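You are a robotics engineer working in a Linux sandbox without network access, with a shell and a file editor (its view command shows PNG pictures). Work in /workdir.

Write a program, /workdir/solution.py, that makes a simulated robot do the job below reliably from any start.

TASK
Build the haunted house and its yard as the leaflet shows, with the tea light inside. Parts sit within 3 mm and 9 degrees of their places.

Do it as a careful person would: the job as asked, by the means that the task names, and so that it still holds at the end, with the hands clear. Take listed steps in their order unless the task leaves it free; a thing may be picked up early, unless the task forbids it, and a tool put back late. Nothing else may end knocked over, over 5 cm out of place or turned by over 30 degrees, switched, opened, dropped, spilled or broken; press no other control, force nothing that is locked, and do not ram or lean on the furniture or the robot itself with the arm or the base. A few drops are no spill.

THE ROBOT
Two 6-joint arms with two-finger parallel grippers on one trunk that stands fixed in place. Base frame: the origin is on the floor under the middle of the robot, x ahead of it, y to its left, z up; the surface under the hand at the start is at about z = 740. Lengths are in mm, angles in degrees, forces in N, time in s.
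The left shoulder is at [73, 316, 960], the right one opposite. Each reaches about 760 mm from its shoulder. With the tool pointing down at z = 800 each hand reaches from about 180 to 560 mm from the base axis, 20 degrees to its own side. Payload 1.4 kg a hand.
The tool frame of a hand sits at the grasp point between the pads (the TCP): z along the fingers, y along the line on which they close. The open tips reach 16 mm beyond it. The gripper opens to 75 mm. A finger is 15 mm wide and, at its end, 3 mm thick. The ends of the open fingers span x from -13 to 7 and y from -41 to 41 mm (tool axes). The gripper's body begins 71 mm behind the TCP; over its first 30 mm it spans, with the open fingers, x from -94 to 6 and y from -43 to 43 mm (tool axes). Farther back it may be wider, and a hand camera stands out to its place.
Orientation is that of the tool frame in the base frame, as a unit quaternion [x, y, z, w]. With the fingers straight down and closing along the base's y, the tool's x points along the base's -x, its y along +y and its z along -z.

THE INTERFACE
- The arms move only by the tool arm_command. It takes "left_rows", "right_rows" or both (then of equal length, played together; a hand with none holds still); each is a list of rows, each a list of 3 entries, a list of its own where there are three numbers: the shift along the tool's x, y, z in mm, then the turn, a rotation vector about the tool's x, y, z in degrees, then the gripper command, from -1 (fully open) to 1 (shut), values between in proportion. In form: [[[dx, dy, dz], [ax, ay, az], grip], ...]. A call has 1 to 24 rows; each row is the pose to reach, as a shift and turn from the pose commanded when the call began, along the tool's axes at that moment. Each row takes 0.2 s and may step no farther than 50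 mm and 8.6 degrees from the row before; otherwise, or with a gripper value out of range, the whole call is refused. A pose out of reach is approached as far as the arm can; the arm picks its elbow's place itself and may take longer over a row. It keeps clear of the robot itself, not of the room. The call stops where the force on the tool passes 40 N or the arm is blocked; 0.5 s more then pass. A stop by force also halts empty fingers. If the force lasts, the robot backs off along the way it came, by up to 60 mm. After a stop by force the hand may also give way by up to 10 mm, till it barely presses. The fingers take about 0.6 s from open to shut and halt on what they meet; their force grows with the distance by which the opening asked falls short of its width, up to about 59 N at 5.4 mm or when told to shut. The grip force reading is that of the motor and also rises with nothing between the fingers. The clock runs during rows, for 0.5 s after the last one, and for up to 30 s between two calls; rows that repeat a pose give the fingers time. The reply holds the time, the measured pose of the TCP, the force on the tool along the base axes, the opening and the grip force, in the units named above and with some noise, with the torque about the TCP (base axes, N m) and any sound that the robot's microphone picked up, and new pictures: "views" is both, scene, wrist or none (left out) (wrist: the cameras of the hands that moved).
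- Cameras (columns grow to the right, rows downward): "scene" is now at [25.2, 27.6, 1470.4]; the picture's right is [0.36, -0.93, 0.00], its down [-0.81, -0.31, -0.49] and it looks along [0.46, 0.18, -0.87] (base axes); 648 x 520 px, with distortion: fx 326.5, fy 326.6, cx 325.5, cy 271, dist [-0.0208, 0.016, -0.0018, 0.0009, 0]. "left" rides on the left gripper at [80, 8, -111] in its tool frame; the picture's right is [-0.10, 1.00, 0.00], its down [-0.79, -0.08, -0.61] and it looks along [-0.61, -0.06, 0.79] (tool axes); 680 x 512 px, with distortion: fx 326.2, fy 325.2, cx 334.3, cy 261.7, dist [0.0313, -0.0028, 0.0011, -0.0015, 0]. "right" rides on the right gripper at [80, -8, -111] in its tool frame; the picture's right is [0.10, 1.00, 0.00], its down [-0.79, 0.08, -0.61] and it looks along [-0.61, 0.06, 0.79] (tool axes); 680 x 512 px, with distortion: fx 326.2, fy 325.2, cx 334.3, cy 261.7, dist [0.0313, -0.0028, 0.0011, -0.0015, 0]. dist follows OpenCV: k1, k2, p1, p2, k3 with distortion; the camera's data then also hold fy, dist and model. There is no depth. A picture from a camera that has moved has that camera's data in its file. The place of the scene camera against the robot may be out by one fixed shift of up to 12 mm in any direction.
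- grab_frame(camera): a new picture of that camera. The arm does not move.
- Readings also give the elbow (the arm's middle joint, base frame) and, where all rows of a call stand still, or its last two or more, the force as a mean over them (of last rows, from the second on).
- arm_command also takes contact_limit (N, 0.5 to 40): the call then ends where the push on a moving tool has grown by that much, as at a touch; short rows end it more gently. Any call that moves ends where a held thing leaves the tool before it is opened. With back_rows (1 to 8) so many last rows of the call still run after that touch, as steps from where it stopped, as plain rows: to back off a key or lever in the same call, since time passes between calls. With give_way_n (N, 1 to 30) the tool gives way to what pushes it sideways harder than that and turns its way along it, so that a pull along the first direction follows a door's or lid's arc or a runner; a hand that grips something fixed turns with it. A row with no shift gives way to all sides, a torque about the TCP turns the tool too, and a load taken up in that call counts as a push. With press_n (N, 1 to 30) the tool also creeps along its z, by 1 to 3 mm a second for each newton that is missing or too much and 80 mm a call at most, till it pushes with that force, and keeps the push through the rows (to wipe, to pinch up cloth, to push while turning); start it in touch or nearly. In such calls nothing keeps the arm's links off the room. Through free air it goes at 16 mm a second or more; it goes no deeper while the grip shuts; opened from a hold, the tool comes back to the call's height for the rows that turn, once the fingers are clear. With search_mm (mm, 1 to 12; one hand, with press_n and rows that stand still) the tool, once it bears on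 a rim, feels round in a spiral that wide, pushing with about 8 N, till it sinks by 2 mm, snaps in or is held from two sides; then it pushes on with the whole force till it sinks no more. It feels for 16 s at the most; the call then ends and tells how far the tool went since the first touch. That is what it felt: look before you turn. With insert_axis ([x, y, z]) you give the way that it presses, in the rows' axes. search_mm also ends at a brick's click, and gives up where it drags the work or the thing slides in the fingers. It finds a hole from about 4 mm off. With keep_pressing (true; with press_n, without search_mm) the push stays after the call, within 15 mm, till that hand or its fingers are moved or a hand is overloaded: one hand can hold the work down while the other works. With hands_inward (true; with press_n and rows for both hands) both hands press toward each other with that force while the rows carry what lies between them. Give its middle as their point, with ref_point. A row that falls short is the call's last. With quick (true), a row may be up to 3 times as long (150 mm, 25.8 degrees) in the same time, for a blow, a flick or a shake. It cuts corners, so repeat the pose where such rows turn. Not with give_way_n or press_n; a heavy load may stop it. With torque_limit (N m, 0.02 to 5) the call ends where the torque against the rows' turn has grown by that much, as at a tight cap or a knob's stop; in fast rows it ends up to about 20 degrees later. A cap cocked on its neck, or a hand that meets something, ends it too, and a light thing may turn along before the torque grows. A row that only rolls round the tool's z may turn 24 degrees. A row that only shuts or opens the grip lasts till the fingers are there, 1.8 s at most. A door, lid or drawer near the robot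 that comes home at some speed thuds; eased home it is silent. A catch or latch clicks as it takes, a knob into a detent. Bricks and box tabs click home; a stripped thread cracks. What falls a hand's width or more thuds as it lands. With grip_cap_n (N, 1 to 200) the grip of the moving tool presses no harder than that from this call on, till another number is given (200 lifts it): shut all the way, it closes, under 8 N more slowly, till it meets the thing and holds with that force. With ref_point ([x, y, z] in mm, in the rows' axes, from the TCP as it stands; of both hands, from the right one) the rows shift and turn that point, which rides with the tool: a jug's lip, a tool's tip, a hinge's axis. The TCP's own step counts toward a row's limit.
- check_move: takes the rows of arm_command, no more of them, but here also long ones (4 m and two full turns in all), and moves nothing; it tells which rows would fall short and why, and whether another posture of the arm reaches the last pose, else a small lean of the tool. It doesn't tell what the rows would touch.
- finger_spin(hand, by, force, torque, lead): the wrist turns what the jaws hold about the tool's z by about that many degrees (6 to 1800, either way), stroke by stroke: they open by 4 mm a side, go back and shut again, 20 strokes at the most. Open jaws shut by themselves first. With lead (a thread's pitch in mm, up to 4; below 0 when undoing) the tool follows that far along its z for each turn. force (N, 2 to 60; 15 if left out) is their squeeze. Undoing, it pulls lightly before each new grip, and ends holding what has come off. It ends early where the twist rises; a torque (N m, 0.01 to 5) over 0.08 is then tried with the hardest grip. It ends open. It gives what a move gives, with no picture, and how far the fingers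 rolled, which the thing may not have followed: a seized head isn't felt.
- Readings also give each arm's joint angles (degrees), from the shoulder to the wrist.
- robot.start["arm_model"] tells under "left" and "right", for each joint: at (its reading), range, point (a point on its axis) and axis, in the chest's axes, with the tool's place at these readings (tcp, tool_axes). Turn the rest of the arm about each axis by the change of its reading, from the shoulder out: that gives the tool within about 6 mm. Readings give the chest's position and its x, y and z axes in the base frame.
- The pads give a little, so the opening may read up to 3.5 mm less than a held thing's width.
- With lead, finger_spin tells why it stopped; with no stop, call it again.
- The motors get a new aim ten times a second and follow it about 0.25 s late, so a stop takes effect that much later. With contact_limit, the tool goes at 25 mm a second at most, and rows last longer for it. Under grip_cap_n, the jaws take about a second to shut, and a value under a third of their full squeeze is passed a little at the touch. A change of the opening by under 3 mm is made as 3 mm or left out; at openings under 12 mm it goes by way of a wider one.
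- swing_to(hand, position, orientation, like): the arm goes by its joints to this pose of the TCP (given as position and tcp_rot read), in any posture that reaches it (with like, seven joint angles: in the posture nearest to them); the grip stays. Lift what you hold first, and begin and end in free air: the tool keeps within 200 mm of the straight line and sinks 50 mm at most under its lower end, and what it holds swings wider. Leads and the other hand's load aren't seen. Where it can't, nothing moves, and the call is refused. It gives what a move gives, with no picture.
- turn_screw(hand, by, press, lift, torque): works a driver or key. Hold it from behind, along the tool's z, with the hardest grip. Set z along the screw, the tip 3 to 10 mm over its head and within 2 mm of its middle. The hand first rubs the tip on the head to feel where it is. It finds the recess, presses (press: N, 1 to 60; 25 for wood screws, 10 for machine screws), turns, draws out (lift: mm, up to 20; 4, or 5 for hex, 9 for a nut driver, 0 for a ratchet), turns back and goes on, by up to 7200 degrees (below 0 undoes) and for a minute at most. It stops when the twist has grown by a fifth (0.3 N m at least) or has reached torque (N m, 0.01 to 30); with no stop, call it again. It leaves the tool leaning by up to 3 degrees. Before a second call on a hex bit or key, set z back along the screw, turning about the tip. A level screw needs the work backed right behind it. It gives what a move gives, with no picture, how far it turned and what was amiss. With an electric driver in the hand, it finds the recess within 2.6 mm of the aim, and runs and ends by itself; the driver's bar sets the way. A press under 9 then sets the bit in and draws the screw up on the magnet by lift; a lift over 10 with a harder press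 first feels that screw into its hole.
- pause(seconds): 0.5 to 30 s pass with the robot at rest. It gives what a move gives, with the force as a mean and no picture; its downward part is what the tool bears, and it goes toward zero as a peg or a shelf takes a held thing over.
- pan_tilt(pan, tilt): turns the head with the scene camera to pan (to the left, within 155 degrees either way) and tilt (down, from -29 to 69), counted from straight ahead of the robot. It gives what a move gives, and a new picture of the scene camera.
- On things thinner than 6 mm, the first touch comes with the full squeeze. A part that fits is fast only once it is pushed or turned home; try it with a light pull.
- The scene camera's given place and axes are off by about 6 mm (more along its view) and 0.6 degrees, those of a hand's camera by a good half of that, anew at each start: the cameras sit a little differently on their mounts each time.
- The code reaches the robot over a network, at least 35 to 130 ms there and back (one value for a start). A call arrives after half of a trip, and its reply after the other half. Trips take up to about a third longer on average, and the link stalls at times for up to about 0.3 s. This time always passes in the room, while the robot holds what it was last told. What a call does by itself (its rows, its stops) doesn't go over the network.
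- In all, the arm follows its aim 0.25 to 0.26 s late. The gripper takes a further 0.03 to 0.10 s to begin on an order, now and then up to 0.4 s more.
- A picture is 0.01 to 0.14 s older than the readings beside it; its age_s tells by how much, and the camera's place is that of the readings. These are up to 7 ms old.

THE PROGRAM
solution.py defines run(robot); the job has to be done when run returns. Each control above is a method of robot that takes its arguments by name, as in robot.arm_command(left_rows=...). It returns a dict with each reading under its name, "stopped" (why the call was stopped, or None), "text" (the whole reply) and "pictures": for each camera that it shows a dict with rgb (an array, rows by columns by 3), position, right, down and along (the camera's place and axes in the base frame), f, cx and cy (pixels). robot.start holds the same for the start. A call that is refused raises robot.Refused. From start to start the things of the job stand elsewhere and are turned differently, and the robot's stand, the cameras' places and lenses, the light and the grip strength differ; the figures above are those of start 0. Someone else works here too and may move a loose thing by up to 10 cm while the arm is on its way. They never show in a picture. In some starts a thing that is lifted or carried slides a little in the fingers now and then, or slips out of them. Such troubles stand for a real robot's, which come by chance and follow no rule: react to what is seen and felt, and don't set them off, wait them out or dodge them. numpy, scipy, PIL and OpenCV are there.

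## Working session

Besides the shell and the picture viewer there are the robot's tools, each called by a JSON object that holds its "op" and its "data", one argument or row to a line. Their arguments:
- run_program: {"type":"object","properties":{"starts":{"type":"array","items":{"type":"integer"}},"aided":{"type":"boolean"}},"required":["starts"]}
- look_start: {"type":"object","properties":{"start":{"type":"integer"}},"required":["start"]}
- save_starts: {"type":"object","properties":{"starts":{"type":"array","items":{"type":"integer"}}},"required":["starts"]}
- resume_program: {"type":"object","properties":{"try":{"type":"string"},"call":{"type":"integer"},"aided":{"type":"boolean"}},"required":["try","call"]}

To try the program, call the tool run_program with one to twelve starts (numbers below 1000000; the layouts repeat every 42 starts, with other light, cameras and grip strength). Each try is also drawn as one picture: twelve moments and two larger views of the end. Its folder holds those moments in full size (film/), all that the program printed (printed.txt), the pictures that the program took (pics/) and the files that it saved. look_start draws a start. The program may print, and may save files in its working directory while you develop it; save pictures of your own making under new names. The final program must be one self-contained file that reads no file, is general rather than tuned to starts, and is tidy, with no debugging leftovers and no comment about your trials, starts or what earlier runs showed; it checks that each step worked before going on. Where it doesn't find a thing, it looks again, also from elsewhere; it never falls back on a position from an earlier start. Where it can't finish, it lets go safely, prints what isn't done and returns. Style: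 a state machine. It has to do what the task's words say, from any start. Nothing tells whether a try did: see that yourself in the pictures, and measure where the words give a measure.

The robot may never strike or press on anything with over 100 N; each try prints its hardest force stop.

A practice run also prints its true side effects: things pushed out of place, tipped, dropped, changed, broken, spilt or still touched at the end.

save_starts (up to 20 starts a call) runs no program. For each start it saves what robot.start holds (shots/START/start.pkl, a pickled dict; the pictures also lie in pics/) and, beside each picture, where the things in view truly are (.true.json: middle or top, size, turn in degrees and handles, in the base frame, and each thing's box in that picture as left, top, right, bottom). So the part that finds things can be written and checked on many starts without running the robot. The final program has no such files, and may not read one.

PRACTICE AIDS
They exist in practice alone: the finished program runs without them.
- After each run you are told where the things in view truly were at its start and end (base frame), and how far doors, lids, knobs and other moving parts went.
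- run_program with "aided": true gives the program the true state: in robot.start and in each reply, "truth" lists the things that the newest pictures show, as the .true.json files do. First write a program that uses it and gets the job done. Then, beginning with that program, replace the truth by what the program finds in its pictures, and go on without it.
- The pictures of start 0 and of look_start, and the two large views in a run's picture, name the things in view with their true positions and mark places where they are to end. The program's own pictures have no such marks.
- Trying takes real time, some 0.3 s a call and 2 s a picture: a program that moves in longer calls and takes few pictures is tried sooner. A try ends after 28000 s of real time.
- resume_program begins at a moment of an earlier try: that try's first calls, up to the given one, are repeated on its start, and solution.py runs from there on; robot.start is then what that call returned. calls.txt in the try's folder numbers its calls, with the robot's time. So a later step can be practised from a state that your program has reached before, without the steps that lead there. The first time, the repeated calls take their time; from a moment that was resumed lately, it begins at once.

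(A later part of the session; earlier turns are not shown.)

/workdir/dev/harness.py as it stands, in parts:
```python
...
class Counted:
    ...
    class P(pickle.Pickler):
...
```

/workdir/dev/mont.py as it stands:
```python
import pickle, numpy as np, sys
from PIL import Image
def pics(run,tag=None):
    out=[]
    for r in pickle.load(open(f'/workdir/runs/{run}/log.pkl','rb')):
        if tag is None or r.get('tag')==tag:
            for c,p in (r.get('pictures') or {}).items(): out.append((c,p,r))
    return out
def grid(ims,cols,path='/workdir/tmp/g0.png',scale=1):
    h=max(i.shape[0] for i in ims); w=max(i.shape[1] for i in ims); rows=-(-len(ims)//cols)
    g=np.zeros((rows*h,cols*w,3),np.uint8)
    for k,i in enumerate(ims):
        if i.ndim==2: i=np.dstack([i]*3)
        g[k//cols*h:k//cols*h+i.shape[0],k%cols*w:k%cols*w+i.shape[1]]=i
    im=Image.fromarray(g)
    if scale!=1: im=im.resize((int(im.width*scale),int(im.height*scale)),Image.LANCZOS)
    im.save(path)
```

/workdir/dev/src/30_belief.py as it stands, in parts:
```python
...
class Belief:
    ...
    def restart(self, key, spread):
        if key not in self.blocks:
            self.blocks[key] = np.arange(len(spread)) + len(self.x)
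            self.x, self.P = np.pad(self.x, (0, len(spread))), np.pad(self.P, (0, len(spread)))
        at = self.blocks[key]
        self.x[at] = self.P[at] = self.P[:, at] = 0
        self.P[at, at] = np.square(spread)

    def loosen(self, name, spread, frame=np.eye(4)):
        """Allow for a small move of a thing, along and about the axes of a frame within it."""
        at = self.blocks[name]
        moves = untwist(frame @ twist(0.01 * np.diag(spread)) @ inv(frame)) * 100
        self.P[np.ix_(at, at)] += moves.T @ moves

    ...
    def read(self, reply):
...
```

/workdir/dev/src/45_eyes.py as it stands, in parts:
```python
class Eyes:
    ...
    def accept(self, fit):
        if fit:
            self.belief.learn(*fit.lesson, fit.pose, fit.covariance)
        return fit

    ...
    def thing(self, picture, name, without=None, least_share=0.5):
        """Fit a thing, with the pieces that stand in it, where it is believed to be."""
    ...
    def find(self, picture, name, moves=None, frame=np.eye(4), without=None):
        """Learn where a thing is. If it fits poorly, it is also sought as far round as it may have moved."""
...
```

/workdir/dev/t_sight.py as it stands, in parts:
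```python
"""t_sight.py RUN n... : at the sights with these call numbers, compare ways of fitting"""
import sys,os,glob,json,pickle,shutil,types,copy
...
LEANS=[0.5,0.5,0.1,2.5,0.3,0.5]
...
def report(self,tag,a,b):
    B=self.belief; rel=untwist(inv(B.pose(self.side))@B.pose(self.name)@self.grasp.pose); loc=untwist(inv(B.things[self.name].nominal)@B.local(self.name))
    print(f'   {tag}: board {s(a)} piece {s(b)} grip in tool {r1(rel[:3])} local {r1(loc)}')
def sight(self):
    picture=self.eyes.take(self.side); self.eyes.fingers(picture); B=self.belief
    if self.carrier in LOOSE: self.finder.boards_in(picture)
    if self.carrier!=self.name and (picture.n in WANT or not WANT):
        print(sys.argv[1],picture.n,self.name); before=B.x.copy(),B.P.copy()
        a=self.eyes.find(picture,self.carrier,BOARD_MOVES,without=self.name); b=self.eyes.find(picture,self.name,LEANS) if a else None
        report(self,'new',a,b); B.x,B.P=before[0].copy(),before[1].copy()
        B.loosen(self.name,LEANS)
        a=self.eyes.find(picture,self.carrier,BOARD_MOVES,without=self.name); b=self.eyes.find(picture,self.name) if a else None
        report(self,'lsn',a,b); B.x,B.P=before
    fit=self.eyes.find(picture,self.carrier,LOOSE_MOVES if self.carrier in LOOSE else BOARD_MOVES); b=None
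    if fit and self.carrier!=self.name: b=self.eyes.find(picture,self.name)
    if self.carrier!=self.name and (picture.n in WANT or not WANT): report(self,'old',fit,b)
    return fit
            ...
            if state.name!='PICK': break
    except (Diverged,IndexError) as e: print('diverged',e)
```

{"op": "run_program", "data": {
  "starts": [522]
}}

```text
start 522: the program ran to its end; ended at 86 s after 55 calls; force stops 0; side effects: none; picture: runs/038_start522/film.png
truly, at the start (base frame, mm): yard base middle [465.0, 15.0, 746.0], turned 10.0 degrees; side wall middle [430.0, 353.0, 783.0], turned -90.0 degrees; side wall middle [430.0, 217.0, 783.0], turned -90.0 degrees; window gable middle [590.0, 217.0, 805.0], turned -90.0 degrees; door gable middle [590.0, 353.0, 805.0], turned -90.0 degrees; chimney ridge middle [365.0, 340.0, 775.0], turned -90.0 degrees; bat cutout middle [365.0, 205.0, 765.0], turned -90.0 degrees; forked tree middle [505.0, 345.0, 800.0], turned -90.0 degrees; tall tree middle [505.0, 225.0, 805.0], turned -90.0 degrees; gravestone cutout middle [521.0, -161.0, 768.0], turned -89.0 degrees; gravestone cutout middle [523.0, -296.0, 768.0], turned -89.0 degrees; ghost cutout middle [522.0, -231.0, 777.0], turned -89.0 degrees; yard pumpkin middle [524.0, -364.0, 770.0], turned -89.0 degrees; picket fence middle [592.0, -205.0, 767.0], turned -89.0 degrees; picket fence middle [594.0, -325.0, 767.0], turned -89.0 degrees; roof board middle [422.0, -192.0, 763.0], turned -89.0 degrees
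truly, at the end (base frame, mm): yard base middle [465.0, 15.0, 746.0], turned 10.0 degrees; side wall middle [430.0, 353.0, 783.0], turned -90.0 degrees; side wall middle [430.0, 217.0, 783.0], turned -90.0 degrees; window gable middle [590.0, 217.0, 805.0], turned -90.0 degrees; door gable middle [590.0, 353.0, 805.0], turned -90.0 degrees; chimney ridge middle [365.0, 340.0, 775.0], turned -90.0 degrees; bat cutout middle [365.0, 205.0, 765.0], turned -90.0 degrees; forked tree middle [505.0, 345.0, 800.0], turned -90.0 degrees; tall tree middle [505.0, 225.0, 805.0], turned -90.0 degrees; gravestone cutout middle [521.0, -161.0, 768.0], turned -89.0 degrees; gravestone cutout middle [523.0, -296.0, 768.0], turned -89.0 degrees; ghost cutout middle [522.0, -231.0, 777.0], turned -89.0 degrees; yard pumpkin middle [524.0, -364.0, 770.0], turned -89.0 degrees; picket fence middle [592.0, -205.0, 767.0], turned -89.0 degrees; picket fence middle [594.0, -325.0, 767.0], turned -89.0 degrees; roof board middle [422.0, -192.0, 763.0], turned -89.0 degrees
 -32.4]
left_elbow: [97.2, 324.0, 1223.0]
right_position: [261.4, -466.9, 1014.6]
right_tcp_rot: [0.002, 1.0, -0.007, 0.001]
right_contact_force: [0.2, 0.6, -0.1]
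right_moment: [-0.01, -0.01, -0.03]
right_grip_width: 75.0
right_gripper_force: 0.0
right_joint angles: [-33.9, 5.3, 0.0, 91.2, 83.0, 90.6, -33.8]
right_elbow: [97.0, -324.9, 1222.9]
[ 0.1  0.3  1.3 -0.1  0.1 -0.2]
left offset [-0.85  0.18  0.42 -0.15  0.02 -0.21] sd [1.  1.1 1.7 0.1 0.2 0. ]
the left arm fell short: row 10 (row 10: the arm would meet the robot's body; short by 6.0 mm and 0.0 degrees)
[ 85.5  -1.5 104.9  77.1  89.7  85.5]
left offset [-1.02 -0.15 -2.77 -0.25 -0.13 -0.  ] sd [1.3 1.  2.1 0.1 0.2 0. ]
the left arm fell short: row 10 (row 10: the arm would meet the robot's body; short by 8.0 mm and 0.0 degrees)
swing 0.8000000000000043 t: 64.2
left_position: [38.5, 37.2, 988.6]
left_tcp_rot: [0.0, 1.0, 0.004, -0.001]
left_contact_force: [-0.4, -0.1, 0.5]
left_moment: [0.04, -0.02, -0.02]
left_grip_width: 21.4
left_gripper_force: 0.0
left_joint angles: [85.1, -1.4, 0.0, 104.1, 77.8, 89.9, 85.1]
left_elbow: [60.8, 286.9, 1224.0]
right_position: [261.4, -466.9, 1014.6]
right_tcp_rot: [0.002, 1.0, -0.007, 0.001]
right_contact_force: [0.2, -0.7, -0.6]
right_moment: [-0.02, 0.0, 0.01]
right_grip_width: 75.0
right_gripper_force: 0.1
right_joint angles: [-33.9, 5.3, 0.0, 91.2, 83.0, 90.6, -33.8]
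right_elbow: [97.0, -324.9, 1222.9]
c
[ 0.2 -0.1 -0.1  0.1  0.1  0. ]
left offset [ 1.65  0.68  0.49 -0.29  0.51  0.14] sd [0.8 1.1 1.  0.1 0.1 0. ]
swing 0.7999999999999972 t: 77.0
left_position: [264.0, 461.1, 956.8]
left_tcp_rot: [0.001, 1.0, 0.007, -0.002]
left_contact_force: [-0.5, -1.2, -0.7]
left_moment: [0.09, 0.03, -0.01]
left_grip_width: 21.4
left_gripper_force: 0.0
left_joint angles: [-32.5, 5.1, 0.0, 104.6, 70.0, 90.8, -32.6]
left_elbow: [96.9, 323.1, 1223.1]
right_position: [261.4, -466.9, 1014.6]
right_tcp_rot: [0.002, 1.0, -0.007, 0.001]
right_contact_force: [-0.4, -0.1, 0.7]
right_moment: [0.01, -0.02, 0.02]
right_grip_width: 75.0
right_gripper_force: 0.1
right_joint angles: [-33.9, 5.3, 0.0, 91.2, 83.0, 90.6, -33.8]
right_elbow: [97.0, -324.9, 122
[ 1.   0.7  0.  -0.3  0.3  0.2]
left offset [ 0.1   1.29  0.99 -0.27  0.42  0.14] sd [1.6 1.2 1.2 0.1 0.2 0. ]
width 21.4
86 Not done: tea light, left wall, right wall, window gable, door gable, ridge, left roof board, right roof board, bat, forked tree, tall tree, left gravestone, right gravestone, pumpkin, ghost, left fence, right fence
```

```bash
cd /workdir; grep -v "^left_\|^right_" runs/038_start522/printed.txt | cut -c1-250; python3 - <<'E'
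import pickle
L=pickle.load(open('/workdir/runs/038_start522/calls.pkl','rb'))
for n,k,kw,r in L:
    if k=='swing_to': print(n,kw,[ (a,b) for a,b in r.items() if not a.startswith(('left','right'))])
E
```

```text
left offset [-0.52  0.   -0.17  0.02  0.1   0.04] sd [0.8 0.9 1.5 0.1 0.2 0.1]
the left arm fell short: row 4 (row 4: joint 4 at its end (1 is at the shoulder); short by 35.0 mm and 0.0 degrees)
[-21.9  38.   53.9  86.4  90.2 -21.6]
left offset [ 3.71 -5.56 -0.12  0.32  0.95  0.37] sd [1.4 1.  1.9 0.2 0.2 0. ]
the left arm fell short: row 4 (row 4: joint 4 at its end (1 is at the shoulder); short by 34.0 mm and 0.0 degrees)
swing 0.8000000000000007 t: 25.2
[-0.5  0.4  0.3 -0.  -0.1 -0. ]
left offset [ 0.23  0.05 -0.23 -0.19  0.   -0.21] sd [0.8 0.6 1.5 0.2 0.2 0. ]
swing 0.7999999999999972 t: 36.8
[ 0.1  0.3  1.3 -0.1  0.1 -0.2]
left offset [-0.85  0.18  0.42 -0.15  0.02 -0.21] sd [1.  1.1 1.7 0.1 0.2 0. ]
the left arm fell short: row 10 (row 10: the arm would meet the robot's body; short by 6.0 mm and 0.0 degrees)
[ 85.5  -1.5 104.9  77.1  89.7  85.5]
left offset [-1.02 -0.15 -2.77 -0.25 -0.13 -0.  ] sd [1.3 1.  2.1 0.1 0.2 0. ]
the left arm fell short: row 10 (row 10: the arm would meet the robot's body; short by 8.0 mm and 0.0 degrees)
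swing 0.8000000000000043 t: 64.2
c
[ 0.2 -0.1 -0.1  0.1  0.1  0. ]
left offset [ 1.65  0.68  0.49 -0.29  0.51  0.14] sd [0.8 1.1 1.  0.1 0.1 0. ]
swing 0.7999999999999972 t: 77.0
[ 1.   0.7  0.  -0.3  0.3  0.2]
left offset [ 0.1   1.29  0.99 -0.27  0.42  0.14] sd [1.6 1.2 1.2 0.1 0.2 0. ]
width 21.4
86 Not done: tea light, left wall, right wall, window gable, door gable, ridge, left roof board, right roof board, bat, forked tree, tall tree, left gravestone, right gravestone, pumpkin, ghost, left fence, right fence
17 {'hand': 'left', 'position': [417.6, 457.5, 975.2], 'orientation': [0.001999962001082966, 0.9999810005414829, 0.004999905002707414, 0.002999943001624449], 'like': [-21.2, 37.7, 0.0, 55.4, 86.5, 90.4, -21.4]} [('stopped', None), ('t', 25.2), ('chest position', [-0.1, -0.1, 959.8]), ('chest axes', [[1.0, 0.0, 0.0], [0.0, 1.0, 0.0], [0.0, 0.0, 1.0]]), ('head pan, tilt', [1.5, 63.1])]
25 {'hand': 'left', 'position': [265.0, 460.4, 956.8], 'orientation': [-0.0009999910001214983, 0.9999910001214982, 0.003999964000485993, 0.0009999910001214983], 'like': [-32.5, 5.4, 0.0, 104.6, 70.0, 90.5, -32.3]} [('stopped', None), ('t', 36.8), ('chest position', [-0.1, -0.1, 959.8]), ('chest axes', [[1.0, 0.0, 0.0], [0.0, 1.0, 0.0], [0.0, 0.0, 1.0]]), ('head pan, tilt', [1.5, 63.1])]
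41 {'hand': 'left', 'position': [38.7, 37.3, 988.5], 'orientation': [0.0, 0.9999875002343701, 0.004999937501171851, 0.0], 'like': [85.1, -1.4, 0.0, 104.0, 77.8, 90.1, 85.1]} [('stopped', None), ('t', 64.2), ('chest position', [-0.1, -0.1, 959.8]), ('chest axes', [[1.0, 0.0, 0.0], [0.0, 1.0, 0.0], [0.0, 0.0, 1.0]]), ('head pan, tilt', [1.5, 63.1])]
49 {'hand': 'left', 'position': [265.0, 460.4, 956.8], 'orientation': [-0.0009999910001214983, 0.9999910001214982, 0.003999964000485993, 0.0009999910001214983], 'like': [-32.6, 5.1, 0.0, 105.0, 70.1, 90.8, -32.7]} [('stopped', None), ('t', 77.0), ('chest position', [-0.1, -0.1, 959.8]), ('chest axes', [[1.0, 0.0, 0.0], [0.0, 1.0, 0.0], [0.0, 0.0, 1.0]]), ('head pan, tilt', [1.5, 63.1])]
```

```bash
cd /workdir/dev; cp -r src src_bak_037; python3 - <<'E'
s=open('t_sight.py').read()
a=s.index("        B.loosen(self.name,LEANS)"); b=s.index("    fit=self.eyes.find(picture,self.carrier,LOOSE_MOVES")
s=s[:a]+"""        a=self.eyes.find(picture,self.carrier,BOARD_MOVES,without=self.name); b=self.eyes.find(picture,self.name,[1.5,1.5,0.3,2.5,0.5,1.2]) if a else None
        report(self,'v2 ',a,b); B.x,B.P=before
"""+s[b:]
open('t_sight.py','w').write(s)
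E
(python3 t_sight.py 037_start522 174 181 186 191 201 203 207 209 215; python3 t_sight.py 036_start480 185 187 236 238 248) 2>&1 | cut -c1-170 > /tmp/a.txt &
(python3 t_sight.py 037_start535 189;  python3 t_sight.py 036_start460 217 219; python3 t_sight.py 036_start469 398 400; python3 t_sight.py 037_start527 143 176 377; python3 t_sight.py 035_start443 137 171 ) 2>&1 | cut -c1-170 > /tmp/b.txt; wait; cat /tmp/a.txt /tmp/b.txt | grep -v "old:"
```

```text
037_start522 174 window gable
   new: board ok 0.71/241/su5 piece NO 0.29/84/su17 grip in tool [-2.9 8.2 32.4] local [-0.0 -0.0 -0.0 -0.0 -0.0 -0.0]
   v2 : board ok 0.70/239/su1 piece NO 0.30/84/su20 grip in tool [-4.2 7.4 34.0] local [-0.0 -0.0 -0.0 -0.0 -0.0 -0.0]
341 pick: the left rack is not where it was
037_start522 181 window gable
   new: board ok 0.82/285/su7 piece ok 0.59/170/su28 grip in tool [-6.9 5.8 45.1] local [0.0 -0.2 0.0 2.0 0.0 -0.3]
   v2 : board ok 0.82/285/su7 piece ok 0.59/170/su28 grip in tool [-6.9 5.8 45.1] local [0.0 -0.2 0.0 2.0 0.0 -0.3]
359 pick: the left rack is not where it was
037_start522 186 window gable
   new: board ok 0.79/350/su13 piece ok 0.91/258/su14 grip in tool [-9.5 2.0 76.9] local [-0.1 -1.2 -0.0 1.5 -0.1 -1.1]
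   v2 : board ok 0.78/348/su13 piece NO 0.39/111/su21 grip in tool [-9.5 5.8 77.0] local [-0.0 -0.0 -0.0 -0.0 -0.0 -0.0]
371 pick: the left rack is not where it was
037_start522 191 window gable
   new: board ok 0.76/301/su4 piece ok 0.56/154/su36 grip in tool [-9.9 3.9 43.8] local [-0.1 -0.3 -0.0 1.7 -0.0 -0.5]
   v2 : board ok 0.77/302/su3 piece ok 0.56/155/su36 grip in tool [-9.9 3.9 43.8] local [-0.1 -0.3 -0.0 1.7 -0.0 -0.5]
Traceback (most recent call last):
  File "/workdir/dev/t_sight.py", line 49, in <module>
    STATE[0]=state; state=J.step(state)
                          ~~~~~~^^^^^^^
  File "/workdir/dev/core.py", line 2495, in step
    return getattr(self, state.name.lower())()
           ~~~~~~~~~~~~~~~~~~~~~~~~~~~~~~~~~^^
  File "/workdir/dev/core.py", line 2597, in pick
    self.hand.take_hold(start.manner(index))
    ~~~~~~~~~~~~~~~~~~~^^^^^^^^^^^^^^^^^^^^^
  File "/workdir/dev/core.py", line 2097, in take_hold
    fit = self.sight()
  File "/workdir/dev/t_sight.py", line 30, in sight
    picture=self.eyes.take(self.side); self.eyes.fingers(picture); B=self.belief
  File "/workdir/dev/harness.py", line 36, in <lambda>
    f=getattr(cls,name); setattr(cls,name,lambda self,*a,**k:g(f,self,*a,**k))
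                                                             ~^^^^^^^^^^^^^^^
  File "/workdir/dev/harness.py", line 40, in _
    p=f(self,camera); p.n=self.robot.n; p.state=(self.belief.x.copy(),); return p
  File "/workdir/dev/core.py", line 1160, in take
    return Picture(camera, self.robot.grab_frame(camera=camera)["pictures"][camera])
                           ~~~~~~~~~~~~~~~~~~~~~~~~~~~~~~~~~~~~~~~~~~~~~~~~^^^^^^^^
KeyError: 'left'
036_start480 185 window gable
   new: board ok 0.70/243/su17 piece ok 0.87/158/su16 grip in tool [1.2 1.7 47.9] local [0.1 -0.1 0.0 1.8 0.0 -0.2]
   v2 : board ok 0.79/276/su3 piece NO 0.46/132/su22 grip in tool [1.8 4.9 48.0] local [0.0 0.0 0.0 0.0 0.0 0.0]
036_start480 187 window gable
   new: board ok 0.63/228/su1 piece NO 0.32/109/su4 grip in tool [0.8 -2.2 4.3] local [0.2 0.1 0.0 1.7 0.0 -0.2]
   v2 : board ok 0.63/228/su1 piece NO 0.32/111/su4 grip in tool [0.8 -2.2 4.3] local [0.2 0.1 0.0 1.7 0.0 -0.2]
036_start480 236 door gable
   new: board ok 0.80/465/su4 piece ok 0.71/170/su6 grip in tool [-2.0 -3.9 62.4] local [0.4 -0.7 -0.0 -0.9 0.2 0.7]
   v2 : board ok 0.80/464/su4 piece ok 0.69/165/su2 grip in tool [-1.9 -3.9 62.3] local [0.1 -1.2 -0.0 -1.1 0.3 1.0]
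036_start480 238 door gable
   new: board ok 0.71/377/su12 piece ok 0.84/217/su5 grip in tool [-0.9 7.3 36.0] local [0.1 -0.3 -0.0 -2.4 -0.2 -0.1]
   v2 : board ok 0.71/376/su12 piece ok 0.87/226/su2 grip in tool [-0.7 7.3 35.9] local [-0.4 -0.6 -0.1 -2.5 -0.1 -0.0]
464 pick: the hand is held up at the door gable
036_start480 248 door gable
   new: board ok 0.71/368/su5 piece ok 0.81/171/su1 grip in tool [-3.7 2.5 -2.2] local [-0.1 -0.2 0.0 0.9 0.3 0.1]
   v2 : board ok 0.71/366/su5 piece ok 0.81/172/su1 grip in tool [-3.6 2.5 -2.3] local [-0.5 -0.2 0.1 0.9 0.4 0.1]
037_start535 189 door gable
   new: board ok 0.74/394/su5 piece ok 0.71/153/su2 grip in tool [-0.9 -1.9 1.8] local [0.5 0.1 -0.1 2.5 0.0 0.1]
   v2 : board ok 0.74/393/su5 piece ok 0.73/156/su2 grip in tool [-0.3 -1.8 1.5] local [-0.5 0.3 -0.0 2.6 0.3 0.2]
036_start460 217 door gable
   new: board ok 0.74/447/su3 piece ok 0.55/155/su7 grip in tool [4.0 1.5 55.1] local [0.1 -0.1 0.0 -0.7 0.0 -0.3]
   v2 : board ok 0.74/447/su3 piece ok 0.55/155/su7 grip in tool [3.9 1.5 55.1] local [0.2 -0.1 0.0 -0.6 0.1 -0.3]
036_start460 219 door gable
   new: board ok 0.76/425/su2 piece ok 0.76/152/su11 grip in tool [-2.8 3.1 -1.0] local [0.2 -0.4 0.0 -0.5 0.1 -0.3]
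   v2 : board ok 0.75/424/su2 piece ok 0.76/153/su11 grip in tool [-2.8 3.1 -1.0] local [0.1 -0.4 0.0 -0.5 0.1 -0.3]
036_start469 398 tall tree
   new: board ok 0.99/99/su3 piece ok 0.60/113/su17 grip in tool [20.9 -2.9 48.6] local [-0.2 -0.0 -0.1 2.0 -0.1 -0.1]
   v2 : board ok 0.99/99/su3 piece ok 0.58/111/su17 grip in tool [20.9 -2.9 48.6] local [-0.2 -0.0 -0.1 2.0 -0.1 -0.1]
036_start469 400 tall tree
   new: board ok 0.97/102/su2 piece ok 0.56/123/su6 grip in tool [-1.4 0.3 1.9] local [0.1 0.3 -0.1 2.1 -0.0 -0.1]
   v2 : board ok 0.95/100/su2 piece ok 0.55/122/su6 grip in tool [-1.4 0.3 2.0] local [0.1 0.4 -0.1 2.1 -0.0 -0.1]
037_start527 143 window gable
   new: board ok 0.61/408/su4 piece ok 0.63/177/su3 grip in tool [0.5 -0.8 -1.4] local [0.4 -0.2 -0.0 -0.2 -0.0 0.0]
   v2 : board ok 0.61/407/su4 piece ok 0.64/178/su3 grip in tool [0.5 -0.8 -1.4] local [0.4 -0.2 -0.0 -0.2 -0.0 0.0]
037_start527 176 door gable
   new: board ok 0.59/190/su4 piece ok 0.64/187/su2 grip in tool [1.5 -0.7 0.1] local [0.1 -0.1 -0.1 -0.0 -0.0 0.0]
   v2 : board ok 0.59/190/su3 piece ok 0.64/187/su2 grip in tool [1.5 -0.7 0.1] local [0.1 -0.1 -0.1 -0.0 -0.0 0.0]
037_start527 377 tall tree
   new: board ok 0.70/171/su7 piece ok 0.67/77/su31 grip in tool [-1.7 -5.7 57.9] local [0.5 0.4 -0.0 -2.5 0.1 -0.1]
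   v2 : board ok 0.70/171/su7 piece ok 0.67/77/su31 grip in tool [-1.7 -5.7 57.9] local [0.4 0.3 -0.0 -2.5 0.1 -0.1]
035_start443 137 window gable
   new: board ok 0.84/706/su2 piece ok 0.82/199/su7 grip in tool [-0.8 -7.4 57.3] local [0.4 -0.9 -0.0 -3.1 -0.0 0.2]
   v2 : board ok 0.83/704/su2 piece ok 0.80/196/su3 grip in tool [-0.8 -7.4 57.1] local [0.7 -1.6 0.0 -3.3 -0.1 0.2]
035_start443 171 door gable
   new: board ok 0.82/270/su2 piece NO 0.46/115/su1 grip in tool [-2.0 0.1 57.7] local [-0.0 -0.0 -0.0 -0.0 -0.0 -0.0]
   v2 : board ok 0.81/267/su2 piece NO 0.47/118/su1 grip in tool [-2.0 0.1 57.7] local [-0.0 -0.0 -0.0 -0.0 -0.0 -0.0]
```

```bash
cd /workdir/dev; python3 - <<'E'
s=open('t_sight.py').read()
a=s.index("        a=self.eyes.find(picture,self.carrier,BOARD_MOVES,without=self.name); b=self.eyes.find(picture,self.name,[1.5"); b=s.index("    fit=self.eyes.find(picture,self.carrier,LOOSE_MOVES")
s=s[:a]+"""        a=self.eyes.find(picture,self.carrier,BOARD_MOVES,without=self.name); b=standing(self.eyes,picture,self.name) if a else None
        report(self,'hyp',a,b); B.x,B.P=before
"""+s[b:]
s=s.replace("def sight(self):","""def standing(self,picture,name):
    belief, fit = self.belief, self.thing(picture, name)
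    if fit is not None and (fit.share < 0.75 or fit.surprise>15):
        best,bar = (belief.x.copy(), belief.P.copy()), fit.share+0.05
        for lean in (0, 2.3, -2.3):
            belief.restart(name, [0.8,0.9,0.2,0.8,0.3,0.9]); belief.x[belief.blocks[name][3]] = lean
            other = self.thing(picture, name)
            if other and other.share > bar: fit, best, bar = other, (belief.x.copy(), belief.P.copy()), other.share
        belief.x, belief.P = best
    return self.accept(fit)
def sight(self):""").replace("(Diverged,IndexError)","(Diverged,IndexError,KeyError)")
open('t_sight.py','w').write(s)
E
(python3 t_sight.py 037_start522 174 181 186 191 201 203 207 209 215; python3 t_sight.py 036_start480 185 187 236 238 248) 2>&1 | cut -c1-170 > /tmp/a.txt &
(python3 t_sight.py 037_start535 189;  python3 t_sight.py 036_start460 217 219; python3 t_sight.py 036_start469 398 400; python3 t_sight.py 037_start527 143 176 377; python3 t_sight.py 035_start443 137 171 ) 2>&1 | cut -c1-170 > /tmp/b.txt; wait; cat /tmp/a.txt /tmp/b.txt | grep -v "old:"
```

```text
037_start522 174 window gable
   new: board ok 0.71/241/su5 piece NO 0.29/84/su17 grip in tool [-2.9 8.2 32.4] local [-0.0 -0.0 -0.0 -0.0 -0.0 -0.0]
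   hyp: board ok 0.70/239/su1 piece ok 0.87/269/su1 grip in tool [-4.3 5.2 33.8] local [0.2 0.7 0.0 2.4 0.0 0.4]
341 pick: the left rack is not where it was
037_start522 181 window gable
   new: board ok 0.82/285/su7 piece ok 0.59/170/su28 grip in tool [-6.9 5.8 45.1] local [0.0 -0.2 0.0 2.0 0.0 -0.3]
   hyp: board ok 0.82/285/su7 piece ok 0.99/286/su9 grip in tool [-5.8 5.8 44.7] local [-0.3 -1.1 -0.0 2.0 -0.1 -0.7]
359 pick: the left rack is not where it was
037_start522 186 window gable
   new: board ok 0.79/350/su13 piece ok 0.91/258/su14 grip in tool [-9.5 2.0 76.9] local [-0.1 -1.2 -0.0 1.5 -0.1 -1.1]
   hyp: board ok 0.78/348/su13 piece ok 0.96/285/su0 grip in tool [-9.3 2.9 76.8] local [-0.1 0.0 0.0 2.4 0.0 -0.1]
371 pick: the left rack is not where it was
037_start522 191 window gable
   new: board ok 0.76/301/su4 piece ok 0.56/154/su36 grip in tool [-9.9 3.9 43.8] local [-0.1 -0.3 -0.0 1.7 -0.0 -0.5]
   hyp: board ok 0.77/302/su3 piece ok 0.96/268/su11 grip in tool [-9.4 3.6 43.2] local [-0.1 -1.7 -0.0 1.6 -0.0 -1.3]
383 pick: the left rack is not where it was
037_start522 201 window gable
   new: board ok 0.81/273/su6 piece ok 0.59/168/su23 grip in tool [-3.4 6.1 44.5] local [0.0 -0.2 0.0 2.1 0.0 -0.2]
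   hyp: board ok 0.81/272/su6 piece ok 0.98/282/su23 grip in tool [-3.4 6.0 44.5] local [0.0 -0.2 0.0 2.1 0.0 -0.2]
037_start522 203 window gable
   new: board ok 0.74/241/su8 piece NO 0.29/63/su0 grip in tool [-2.8 0.5 18.9] local [0.1 0.0 0.0 2.2 0.0 -0.2]
   hyp: board ok 0.75/241/su8 piece ok 0.77/242/su2 grip in tool [-3.1 8.2 20.0] local [0.4 -1.0 0.0 -2.7 0.1 0.1]
413 pick: the hand is held up at the window gable
037_start522 207 window gable
   new: board ok 0.83/276/su6 piece ok 0.89/227/su1 grip in tool [3.5 11.1 50.0] local [-0.1 -0.1 0.0 -0.0 -0.1 0.0]
   hyp: board ok 0.82/275/su6 piece ok 0.90/236/su8 grip in tool [3.6 11.1 49.9] local [-0.2 -0.3 -0.0 -0.1 -0.0 0.0]
037_start522 209 window gable
   new: board ok 0.71/220/su6 piece ok 0.80/157/su13 grip in tool [-0.8 9.8 27.6] local [0.3 -0.3 0.0 -6.3 0.0 0.0]
   hyp: board ok 0.72/221/su6 piece ok 0.86/277/su26 grip in tool [-0.5 9.8 27.5] local [0.1 -0.5 0.0 -6.4 0.0 0.0]
421 pick: the hand is held up at the window gable
037_start522 215 door gable
   new: board ok 0.69/388/su8 piece ok 0.96/265/su1 grip in tool [1.1 8.5 -8.9] local [-0.1 0.0 -0.0 1.1 -0.0 -0.1]
   hyp: board ok 0.69/387/su8 piece ok 0.94/279/su2 grip in tool [1.2 8.5 -9.0] local [-0.1 -0.1 0.0 1.1 0.0 -0.1]
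036_start480 185 window gable
   new: board ok 0.70/243/su17 piece ok 0.87/158/su16 grip in tool [1.2 1.7 47.9] local [0.1 -0.1 0.0 1.8 0.0 -0.2]
   hyp: board ok 0.79/276/su3 piece ok 0.84/247/su0 grip in tool [1.4 1.8 47.8] local [0.2 -0.1 0.0 2.4 0.1 0.1]
036_start480 187 window gable
   new: board ok 0.62/227/su1 piece NO 0.32/111/su4 grip in tool [0.8 -2.2 4.3] local [0.2 0.1 0.0 1.7 0.0 -0.2]
   hyp: board ok 0.63/230/su2 piece ok 0.93/194/su1 grip in tool [1.8 -0.0 4.2] local [-0.7 0.1 0.0 0.0 0.1 -0.0]
036_start480 236 door gable
   new: board ok 0.80/465/su4 piece ok 0.71/170/su6 grip in tool [-2.0 -3.9 62.4] local [0.4 -0.7 -0.0 -0.9 0.2 0.7]
   hyp: board ok 0.80/464/su4 piece ok 0.84/206/su10 grip in tool [-1.5 0.0 62.4] local [0.0 2.1 -0.0 -1.1 0.0 1.0]
036_start480 238 door gable
   new: board ok 0.71/377/su12 piece ok 0.84/217/su5 grip in tool [-0.9 7.3 36.0] local [0.1 -0.3 -0.0 -2.4 -0.2 -0.1]
   hyp: board ok 0.71/376/su12 piece ok 0.87/211/su1 grip in tool [-0.7 7.4 35.9] local [-0.4 -0.6 -0.0 -2.5 -0.0 0.0]
464 pick: the hand is held up at the door gable
036_start480 248 door gable
   new: board ok 0.71/368/su5 piece ok 0.81/171/su1 grip in tool [-3.7 2.5 -2.2] local [-0.1 -0.2 0.0 0.9 0.3 0.1]
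   hyp: board ok 0.71/366/su5 piece ok 0.80/292/su4 grip in tool [-3.5 2.5 -2.3] local [-0.2 -0.2 0.1 0.9 0.1 0.0]
037_start535 189 door gable
   new: board ok 0.74/394/su5 piece ok 0.71/153/su2 grip in tool [-0.9 -1.9 1.8] local [0.5 0.1 -0.1 2.5 0.0 0.1]
   hyp: board ok 0.74/393/su5 piece NO 0.14/30/su18 grip in tool [-0.5 1.4 1.6] local [0.1 0.1 0.0 0.2 0.0 -0.1]
036_start460 217 door gable
   new: board ok 0.74/447/su3 piece ok 0.55/155/su7 grip in tool [4.0 1.5 55.1] local [0.1 -0.1 0.0 -0.7 0.0 -0.3]
   hyp: board ok 0.74/447/su3 piece ok 0.55/155/su7 grip in tool [3.9 1.5 55.1] local [0.2 -0.1 0.0 -0.6 0.1 -0.3]
036_start460 219 door gable
   new: board ok 0.75/423/su2 piece ok 0.75/151/su11 grip in tool [-2.4 3.1 -1.0] local [-0.1 -0.4 -0.0 -0.5 0.1 -0.3]
   hyp: board ok 0.75/421/su2 piece ok 0.76/152/su12 grip in tool [-2.3 3.1 -1.0] local [-0.2 -0.4 -0.0 -0.5 0.1 -0.3]
036_start469 398 tall tree
   new: board ok 0.99/99/su3 piece ok 0.60/113/su17 grip in tool [20.9 -2.9 48.6] local [-0.2 -0.0 -0.1 2.0 -0.1 -0.1]
   hyp: board ok 0.99/99/su3 piece ok 0.58/111/su17 grip in tool [20.9 -2.9 48.6] local [-0.2 -0.0 -0.1 2.0 -0.1 -0.1]
036_start469 400 tall tree
   new: board ok 0.97/101/su2 piece ok 0.56/125/su6 grip in tool [-1.4 0.3 2.0] local [0.1 0.4 -0.1 2.1 -0.0 -0.1]
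   hyp: board ok 0.98/103/su2 piece ok 0.66/123/su49 grip in tool [-1.8 -0.0 2.3] local [0.4 0.5 -0.0 2.4 0.1 -3.3]
037_start527 143 window gable
   new: board ok 0.61/408/su4 piece ok 0.63/177/su3 grip in tool [0.5 -0.8 -1.4] local [0.4 -0.2 -0.0 -0.2 -0.0 0.0]
   hyp: board ok 0.61/407/su4 piece ok 0.64/178/su3 grip in tool [0.5 -0.8 -1.4] local [0.4 -0.2 -0.0 -0.2 -0.0 0.0]
037_start527 176 door gable
   new: board ok 0.59/190/su4 piece ok 0.64/187/su2 grip in tool [1.5 -0.7 0.1] local [0.1 -0.1 -0.1 -0.0 -0.0 0.0]
   hyp: board ok 0.59/190/su3 piece ok 0.64/187/su2 grip in tool [1.5 -0.7 0.1] local [0.1 -0.1 -0.1 -0.0 -0.0 0.0]
037_start527 377 tall tree
   new: board ok 0.70/171/su7 piece ok 0.67/77/su31 grip in tool [-1.7 -5.7 57.9] local [0.5 0.4 -0.0 -2.5 0.1 -0.1]
   hyp: board ok 0.70/171/su7 piece ok 0.67/77/su31 grip in tool [-1.7 -5.7 57.9] local [0.4 0.3 -0.0 -2.5 0.1 -0.1]
035_start443 137 window gable
   new: board ok 0.84/706/su2 piece ok 0.82/199/su7 grip in tool [-0.8 -7.4 57.3] local [0.4 -0.9 -0.0 -3.1 -0.0 0.2]
   hyp: board ok 0.83/704/su2 piece ok 0.81/198/su17 grip in tool [-0.8 -7.4 57.2] local [0.4 -1.1 0.0 -3.0 -0.0 0.2]
035_start443 171 door gable
   new: board ok 0.82/270/su2 piece NO 0.46/115/su1 grip in tool [-2.0 0.1 57.7] local [-0.0 -0.0 -0.0 -0.0 -0.0 -0.0]
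   hyp: board ok 0.81/267/su2 piece ok 0.73/184/su5 grip in tool [-1.6 0.7 57.7] local [0.3 1.4 0.0 1.3 0.0 -0.4]
```

```bash
cd /workdir/dev; python3 t_sight.py 037_start535 189 | cut -c1-170; tail -14 /tmp/replay/037_start535/log.txt | cut -c1-150; python3 show.py 037_start535 187 189 plain=1
```

```text
037_start535 189 door gable
   new: board ok 0.74/394/su5 piece ok 0.71/153/su2 grip in tool [-0.9 -1.9 1.8] local [0.5 0.1 -0.1 2.5 0.0 0.1]
   hyp: board ok 0.74/393/su5 piece NO 0.14/30/su18 grip in tool [-0.5 1.4 1.6] local [0.1 0.1 0.0 0.2 0.0 -0.1]
   old: board ok 0.57/505/su4 piece NO 0.13/27/su21 grip in tool [-0.6 1.4 1.7] local [0.1 0.1 0.0 0.2 0.0 -0.1]
 339.0 #189         (l door gable: sh 0.32 am 110 su 11 d [-0.5 -0.2 -0.0 2.3 0.0 -1.5])
 339.0 #189       l door gable: NO sh 0.14 am 30 su 18 d [-0.6 -1.6 -0.1 -0.2 0.1 0.3]
 339.0 #189         (l left rack: sh 0.57 am 505 su 4 d [-0.9 -0.8 0.1 -0.1 0.1 0.0])
 339.0 #189         (l left rack: sh 0.58 am 513 su 1 d [-0.9 -0.9 0.2 0.1 0.0 0.1])
 339.0 #189       l left rack: ok sh 0.57 am 505 su 4 d [-0.9 -0.8 0.1 -0.1 0.1 0.0]
 339.0 #189         (l door gable: sh 0.13 am 27 su 21 d [-0.6 -1.7 -0.2 -0.2 0.0 0.3])
 339.0 #189       l door gable: NO sh 0.13 am 27 su 21 d [-0.6 -1.7 -0.2 -0.2 0.0 0.3]
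 340.8 #190     l slide<settle rows 2 lag [-0.3 -1.3 -2.3] w 21.1 F [1.8 -0.8 1.5] 
 341.8 #191     l slide<settle rows 2 lag [0.5 -1.5 -1.3] w 21.1 F [-11.8 -0.1 -1.1] 
 342.8 #192     l slide<settle rows 2 lag [1.6 0.1 3.3] w 21.1 F [6.0 0.6 0.4] 
 343.8 #193     l slide<settle rows 2 lag [-0.4 -0.2 -3.2] w 21.1 F [-6.7 -0.7 -0.3] 
 345.0 #194     l jaws<take_hold rows 2 lag [-0.3 0.3 -3.1] w 3.1 F [-3.8 -0.4 0.5] 
 346.7 #195     l slide<rise rows 5 lag [1.5 0.6 5.3] w 3.1 F [-2.0 1.3 -1.8] 
 346.7 #195     drawn door gable True
```

View /workdir/tmp/g0.png

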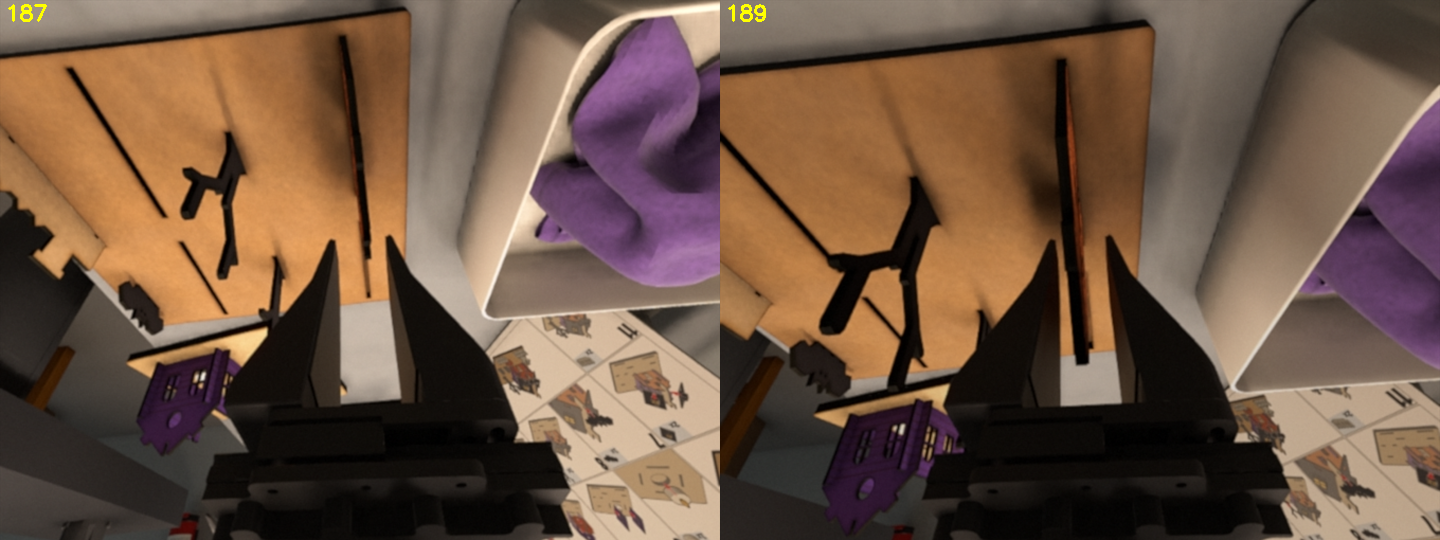

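```bash
cd /workdir/dev; tail -24 /tmp/replay/037_start535/log.txt | head -12 | cut -c1-150; cat src/35_room.py | sed -n '/def edges_seen/,/^    def [a-z]*(self/p' | head -50; sed -n '/    def edges(/,/return/p' src/20_models.py
```

```text
 339.0 #189       l left rack: ok sh 0.74 am 394 su 5 d [-0.9 -0.8 0.1 -0.1 0.1 0.1]
 339.0 #189         (l door gable: sh 0.14 am 30 su 22 d [-0.6 -1.8 -0.1 -0.2 0.1 0.3])
 339.0 #189         (l door gable: sh 0.71 am 153 su 2 d [0.5 -0.1 -0.2 2.3 -0.0 0.2])
 339.0 #189       l door gable: ok sh 0.71 am 153 su 2 d [0.5 -0.1 -0.2 2.3 -0.0 0.2]
 339.0 #189         (l left rack: sh 0.74 am 393 su 5 d [-0.9 -0.8 0.1 -0.1 0.1 0.0])
 339.0 #189         (l left rack: sh 0.73 am 390 su 1 d [-0.9 -0.8 0.2 0.1 0.0 0.1])
 339.0 #189       l left rack: ok sh 0.74 am 393 su 5 d [-0.9 -0.8 0.1 -0.1 0.1 0.0]
 339.0 #189         (l door gable: sh 0.14 am 30 su 18 d [-0.6 -1.6 -0.1 -0.2 0.1 0.3])
 339.0 #189         (l door gable: sh 0.37 am 136 su 13 d [-0.5 0.7 0.2 2.7 0.0 0.7])
 339.0 #189         (l door gable: sh 0.48 am 173 su 16 d [-0.5 -3.2 0.2 -1.2 0.1 -1.5])
 339.0 #189         (l door gable: sh 0.32 am 110 su 11 d [-0.5 -0.2 -0.0 2.3 0.0 -1.5])
 339.0 #189       l door gable: NO sh 0.14 am 30 su 18 d [-0.6 -1.6 -0.1 -0.2 0.1 0.3]
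    def edges_seen(self, name, view, camera, lens):
        """The edges of a thing that a camera at the pose `view` shows."""
        pose = self.poses[name]
        edges = facing_edges(SHAPES[kind_of(name)], (inv(pose) @ view)[:3, 3])
        points = apply(inv(view) @ pose, edges.points)
        edges = edges[lens.shows(lens.project(points)) & (points[:, 2] > 30)]
        snug = [self.belief.things[name].parent, *BOARDS]
        return edges[~self.hidden(apply(pose, edges.points), view[:3, 3], camera, [name], snug)]

    def route(self, hand, goal, rng, margin=14.0):
    def edges(self, eye):
        """Edges facing the eye: points, tangents, way to the brighter side, whether that is known, length."""
        facing = ((eye[:2] - self.points) * self.normals).sum(1) > 0
        out = np.c_[self.normals, np.zeros(len(facing))]
        along = np.cross((0, 0, 1.0), out)
        found = []
        for level, up in ((self.low, -1.0), (self.high, 1.0)):
            points = np.c_[self.points, np.full(len(facing), level)]
            if (eye[2] - level) * up <= 0:
                keep, bright, known = facing & ~self.in_hole, np.tile((0, 0, up), (len(out), 1)), self.burnt
            elif self.face == "dark":
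                keep, bright, known = ~facing, out, True
            else:
                keep, bright = np.ones_like(facing), -out
                known = (facing & self.burnt) | (self.in_hole & (self.face == "light")) | (self.face == "lit")
            known = np.broadcast_to(known, keep.shape)
            found.append((points[keep], along[keep], bright[keep], known[keep], self.lengths[keep]))
        sides = unit(np.roll(self.outline, -1, 0) - self.outline) @ [[0, -1], [1, 0]]
        before = np.roll(sides, 1, 0)
        sight = eye[:2] - self.outline
        convex = before[:, 0] * sides[:, 1] - before[:, 1] * sides[:, 0] > 0
        grazed = np.flatnonzero(convex & ((sight * sides).sum(1) * (sight * before).sum(1) < 0))
        count = max(3, round((self.high - self.low) / 2))
        for part in (np.arange(count) + 1) / (count + 1):
            n = len(grazed)
            found.append((np.c_[self.outline[grazed], np.full(n, self.low + part * (self.high - self.low))],
                          np.tile((0, 0, 1.0), (n, 1)), np.c_[(sides + before)[grazed], np.zeros(n)],
                          np.full(n, self.burnt), np.full(n, 2.0)))
        return [np.concatenate(x) for x in zip(*found)]
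```

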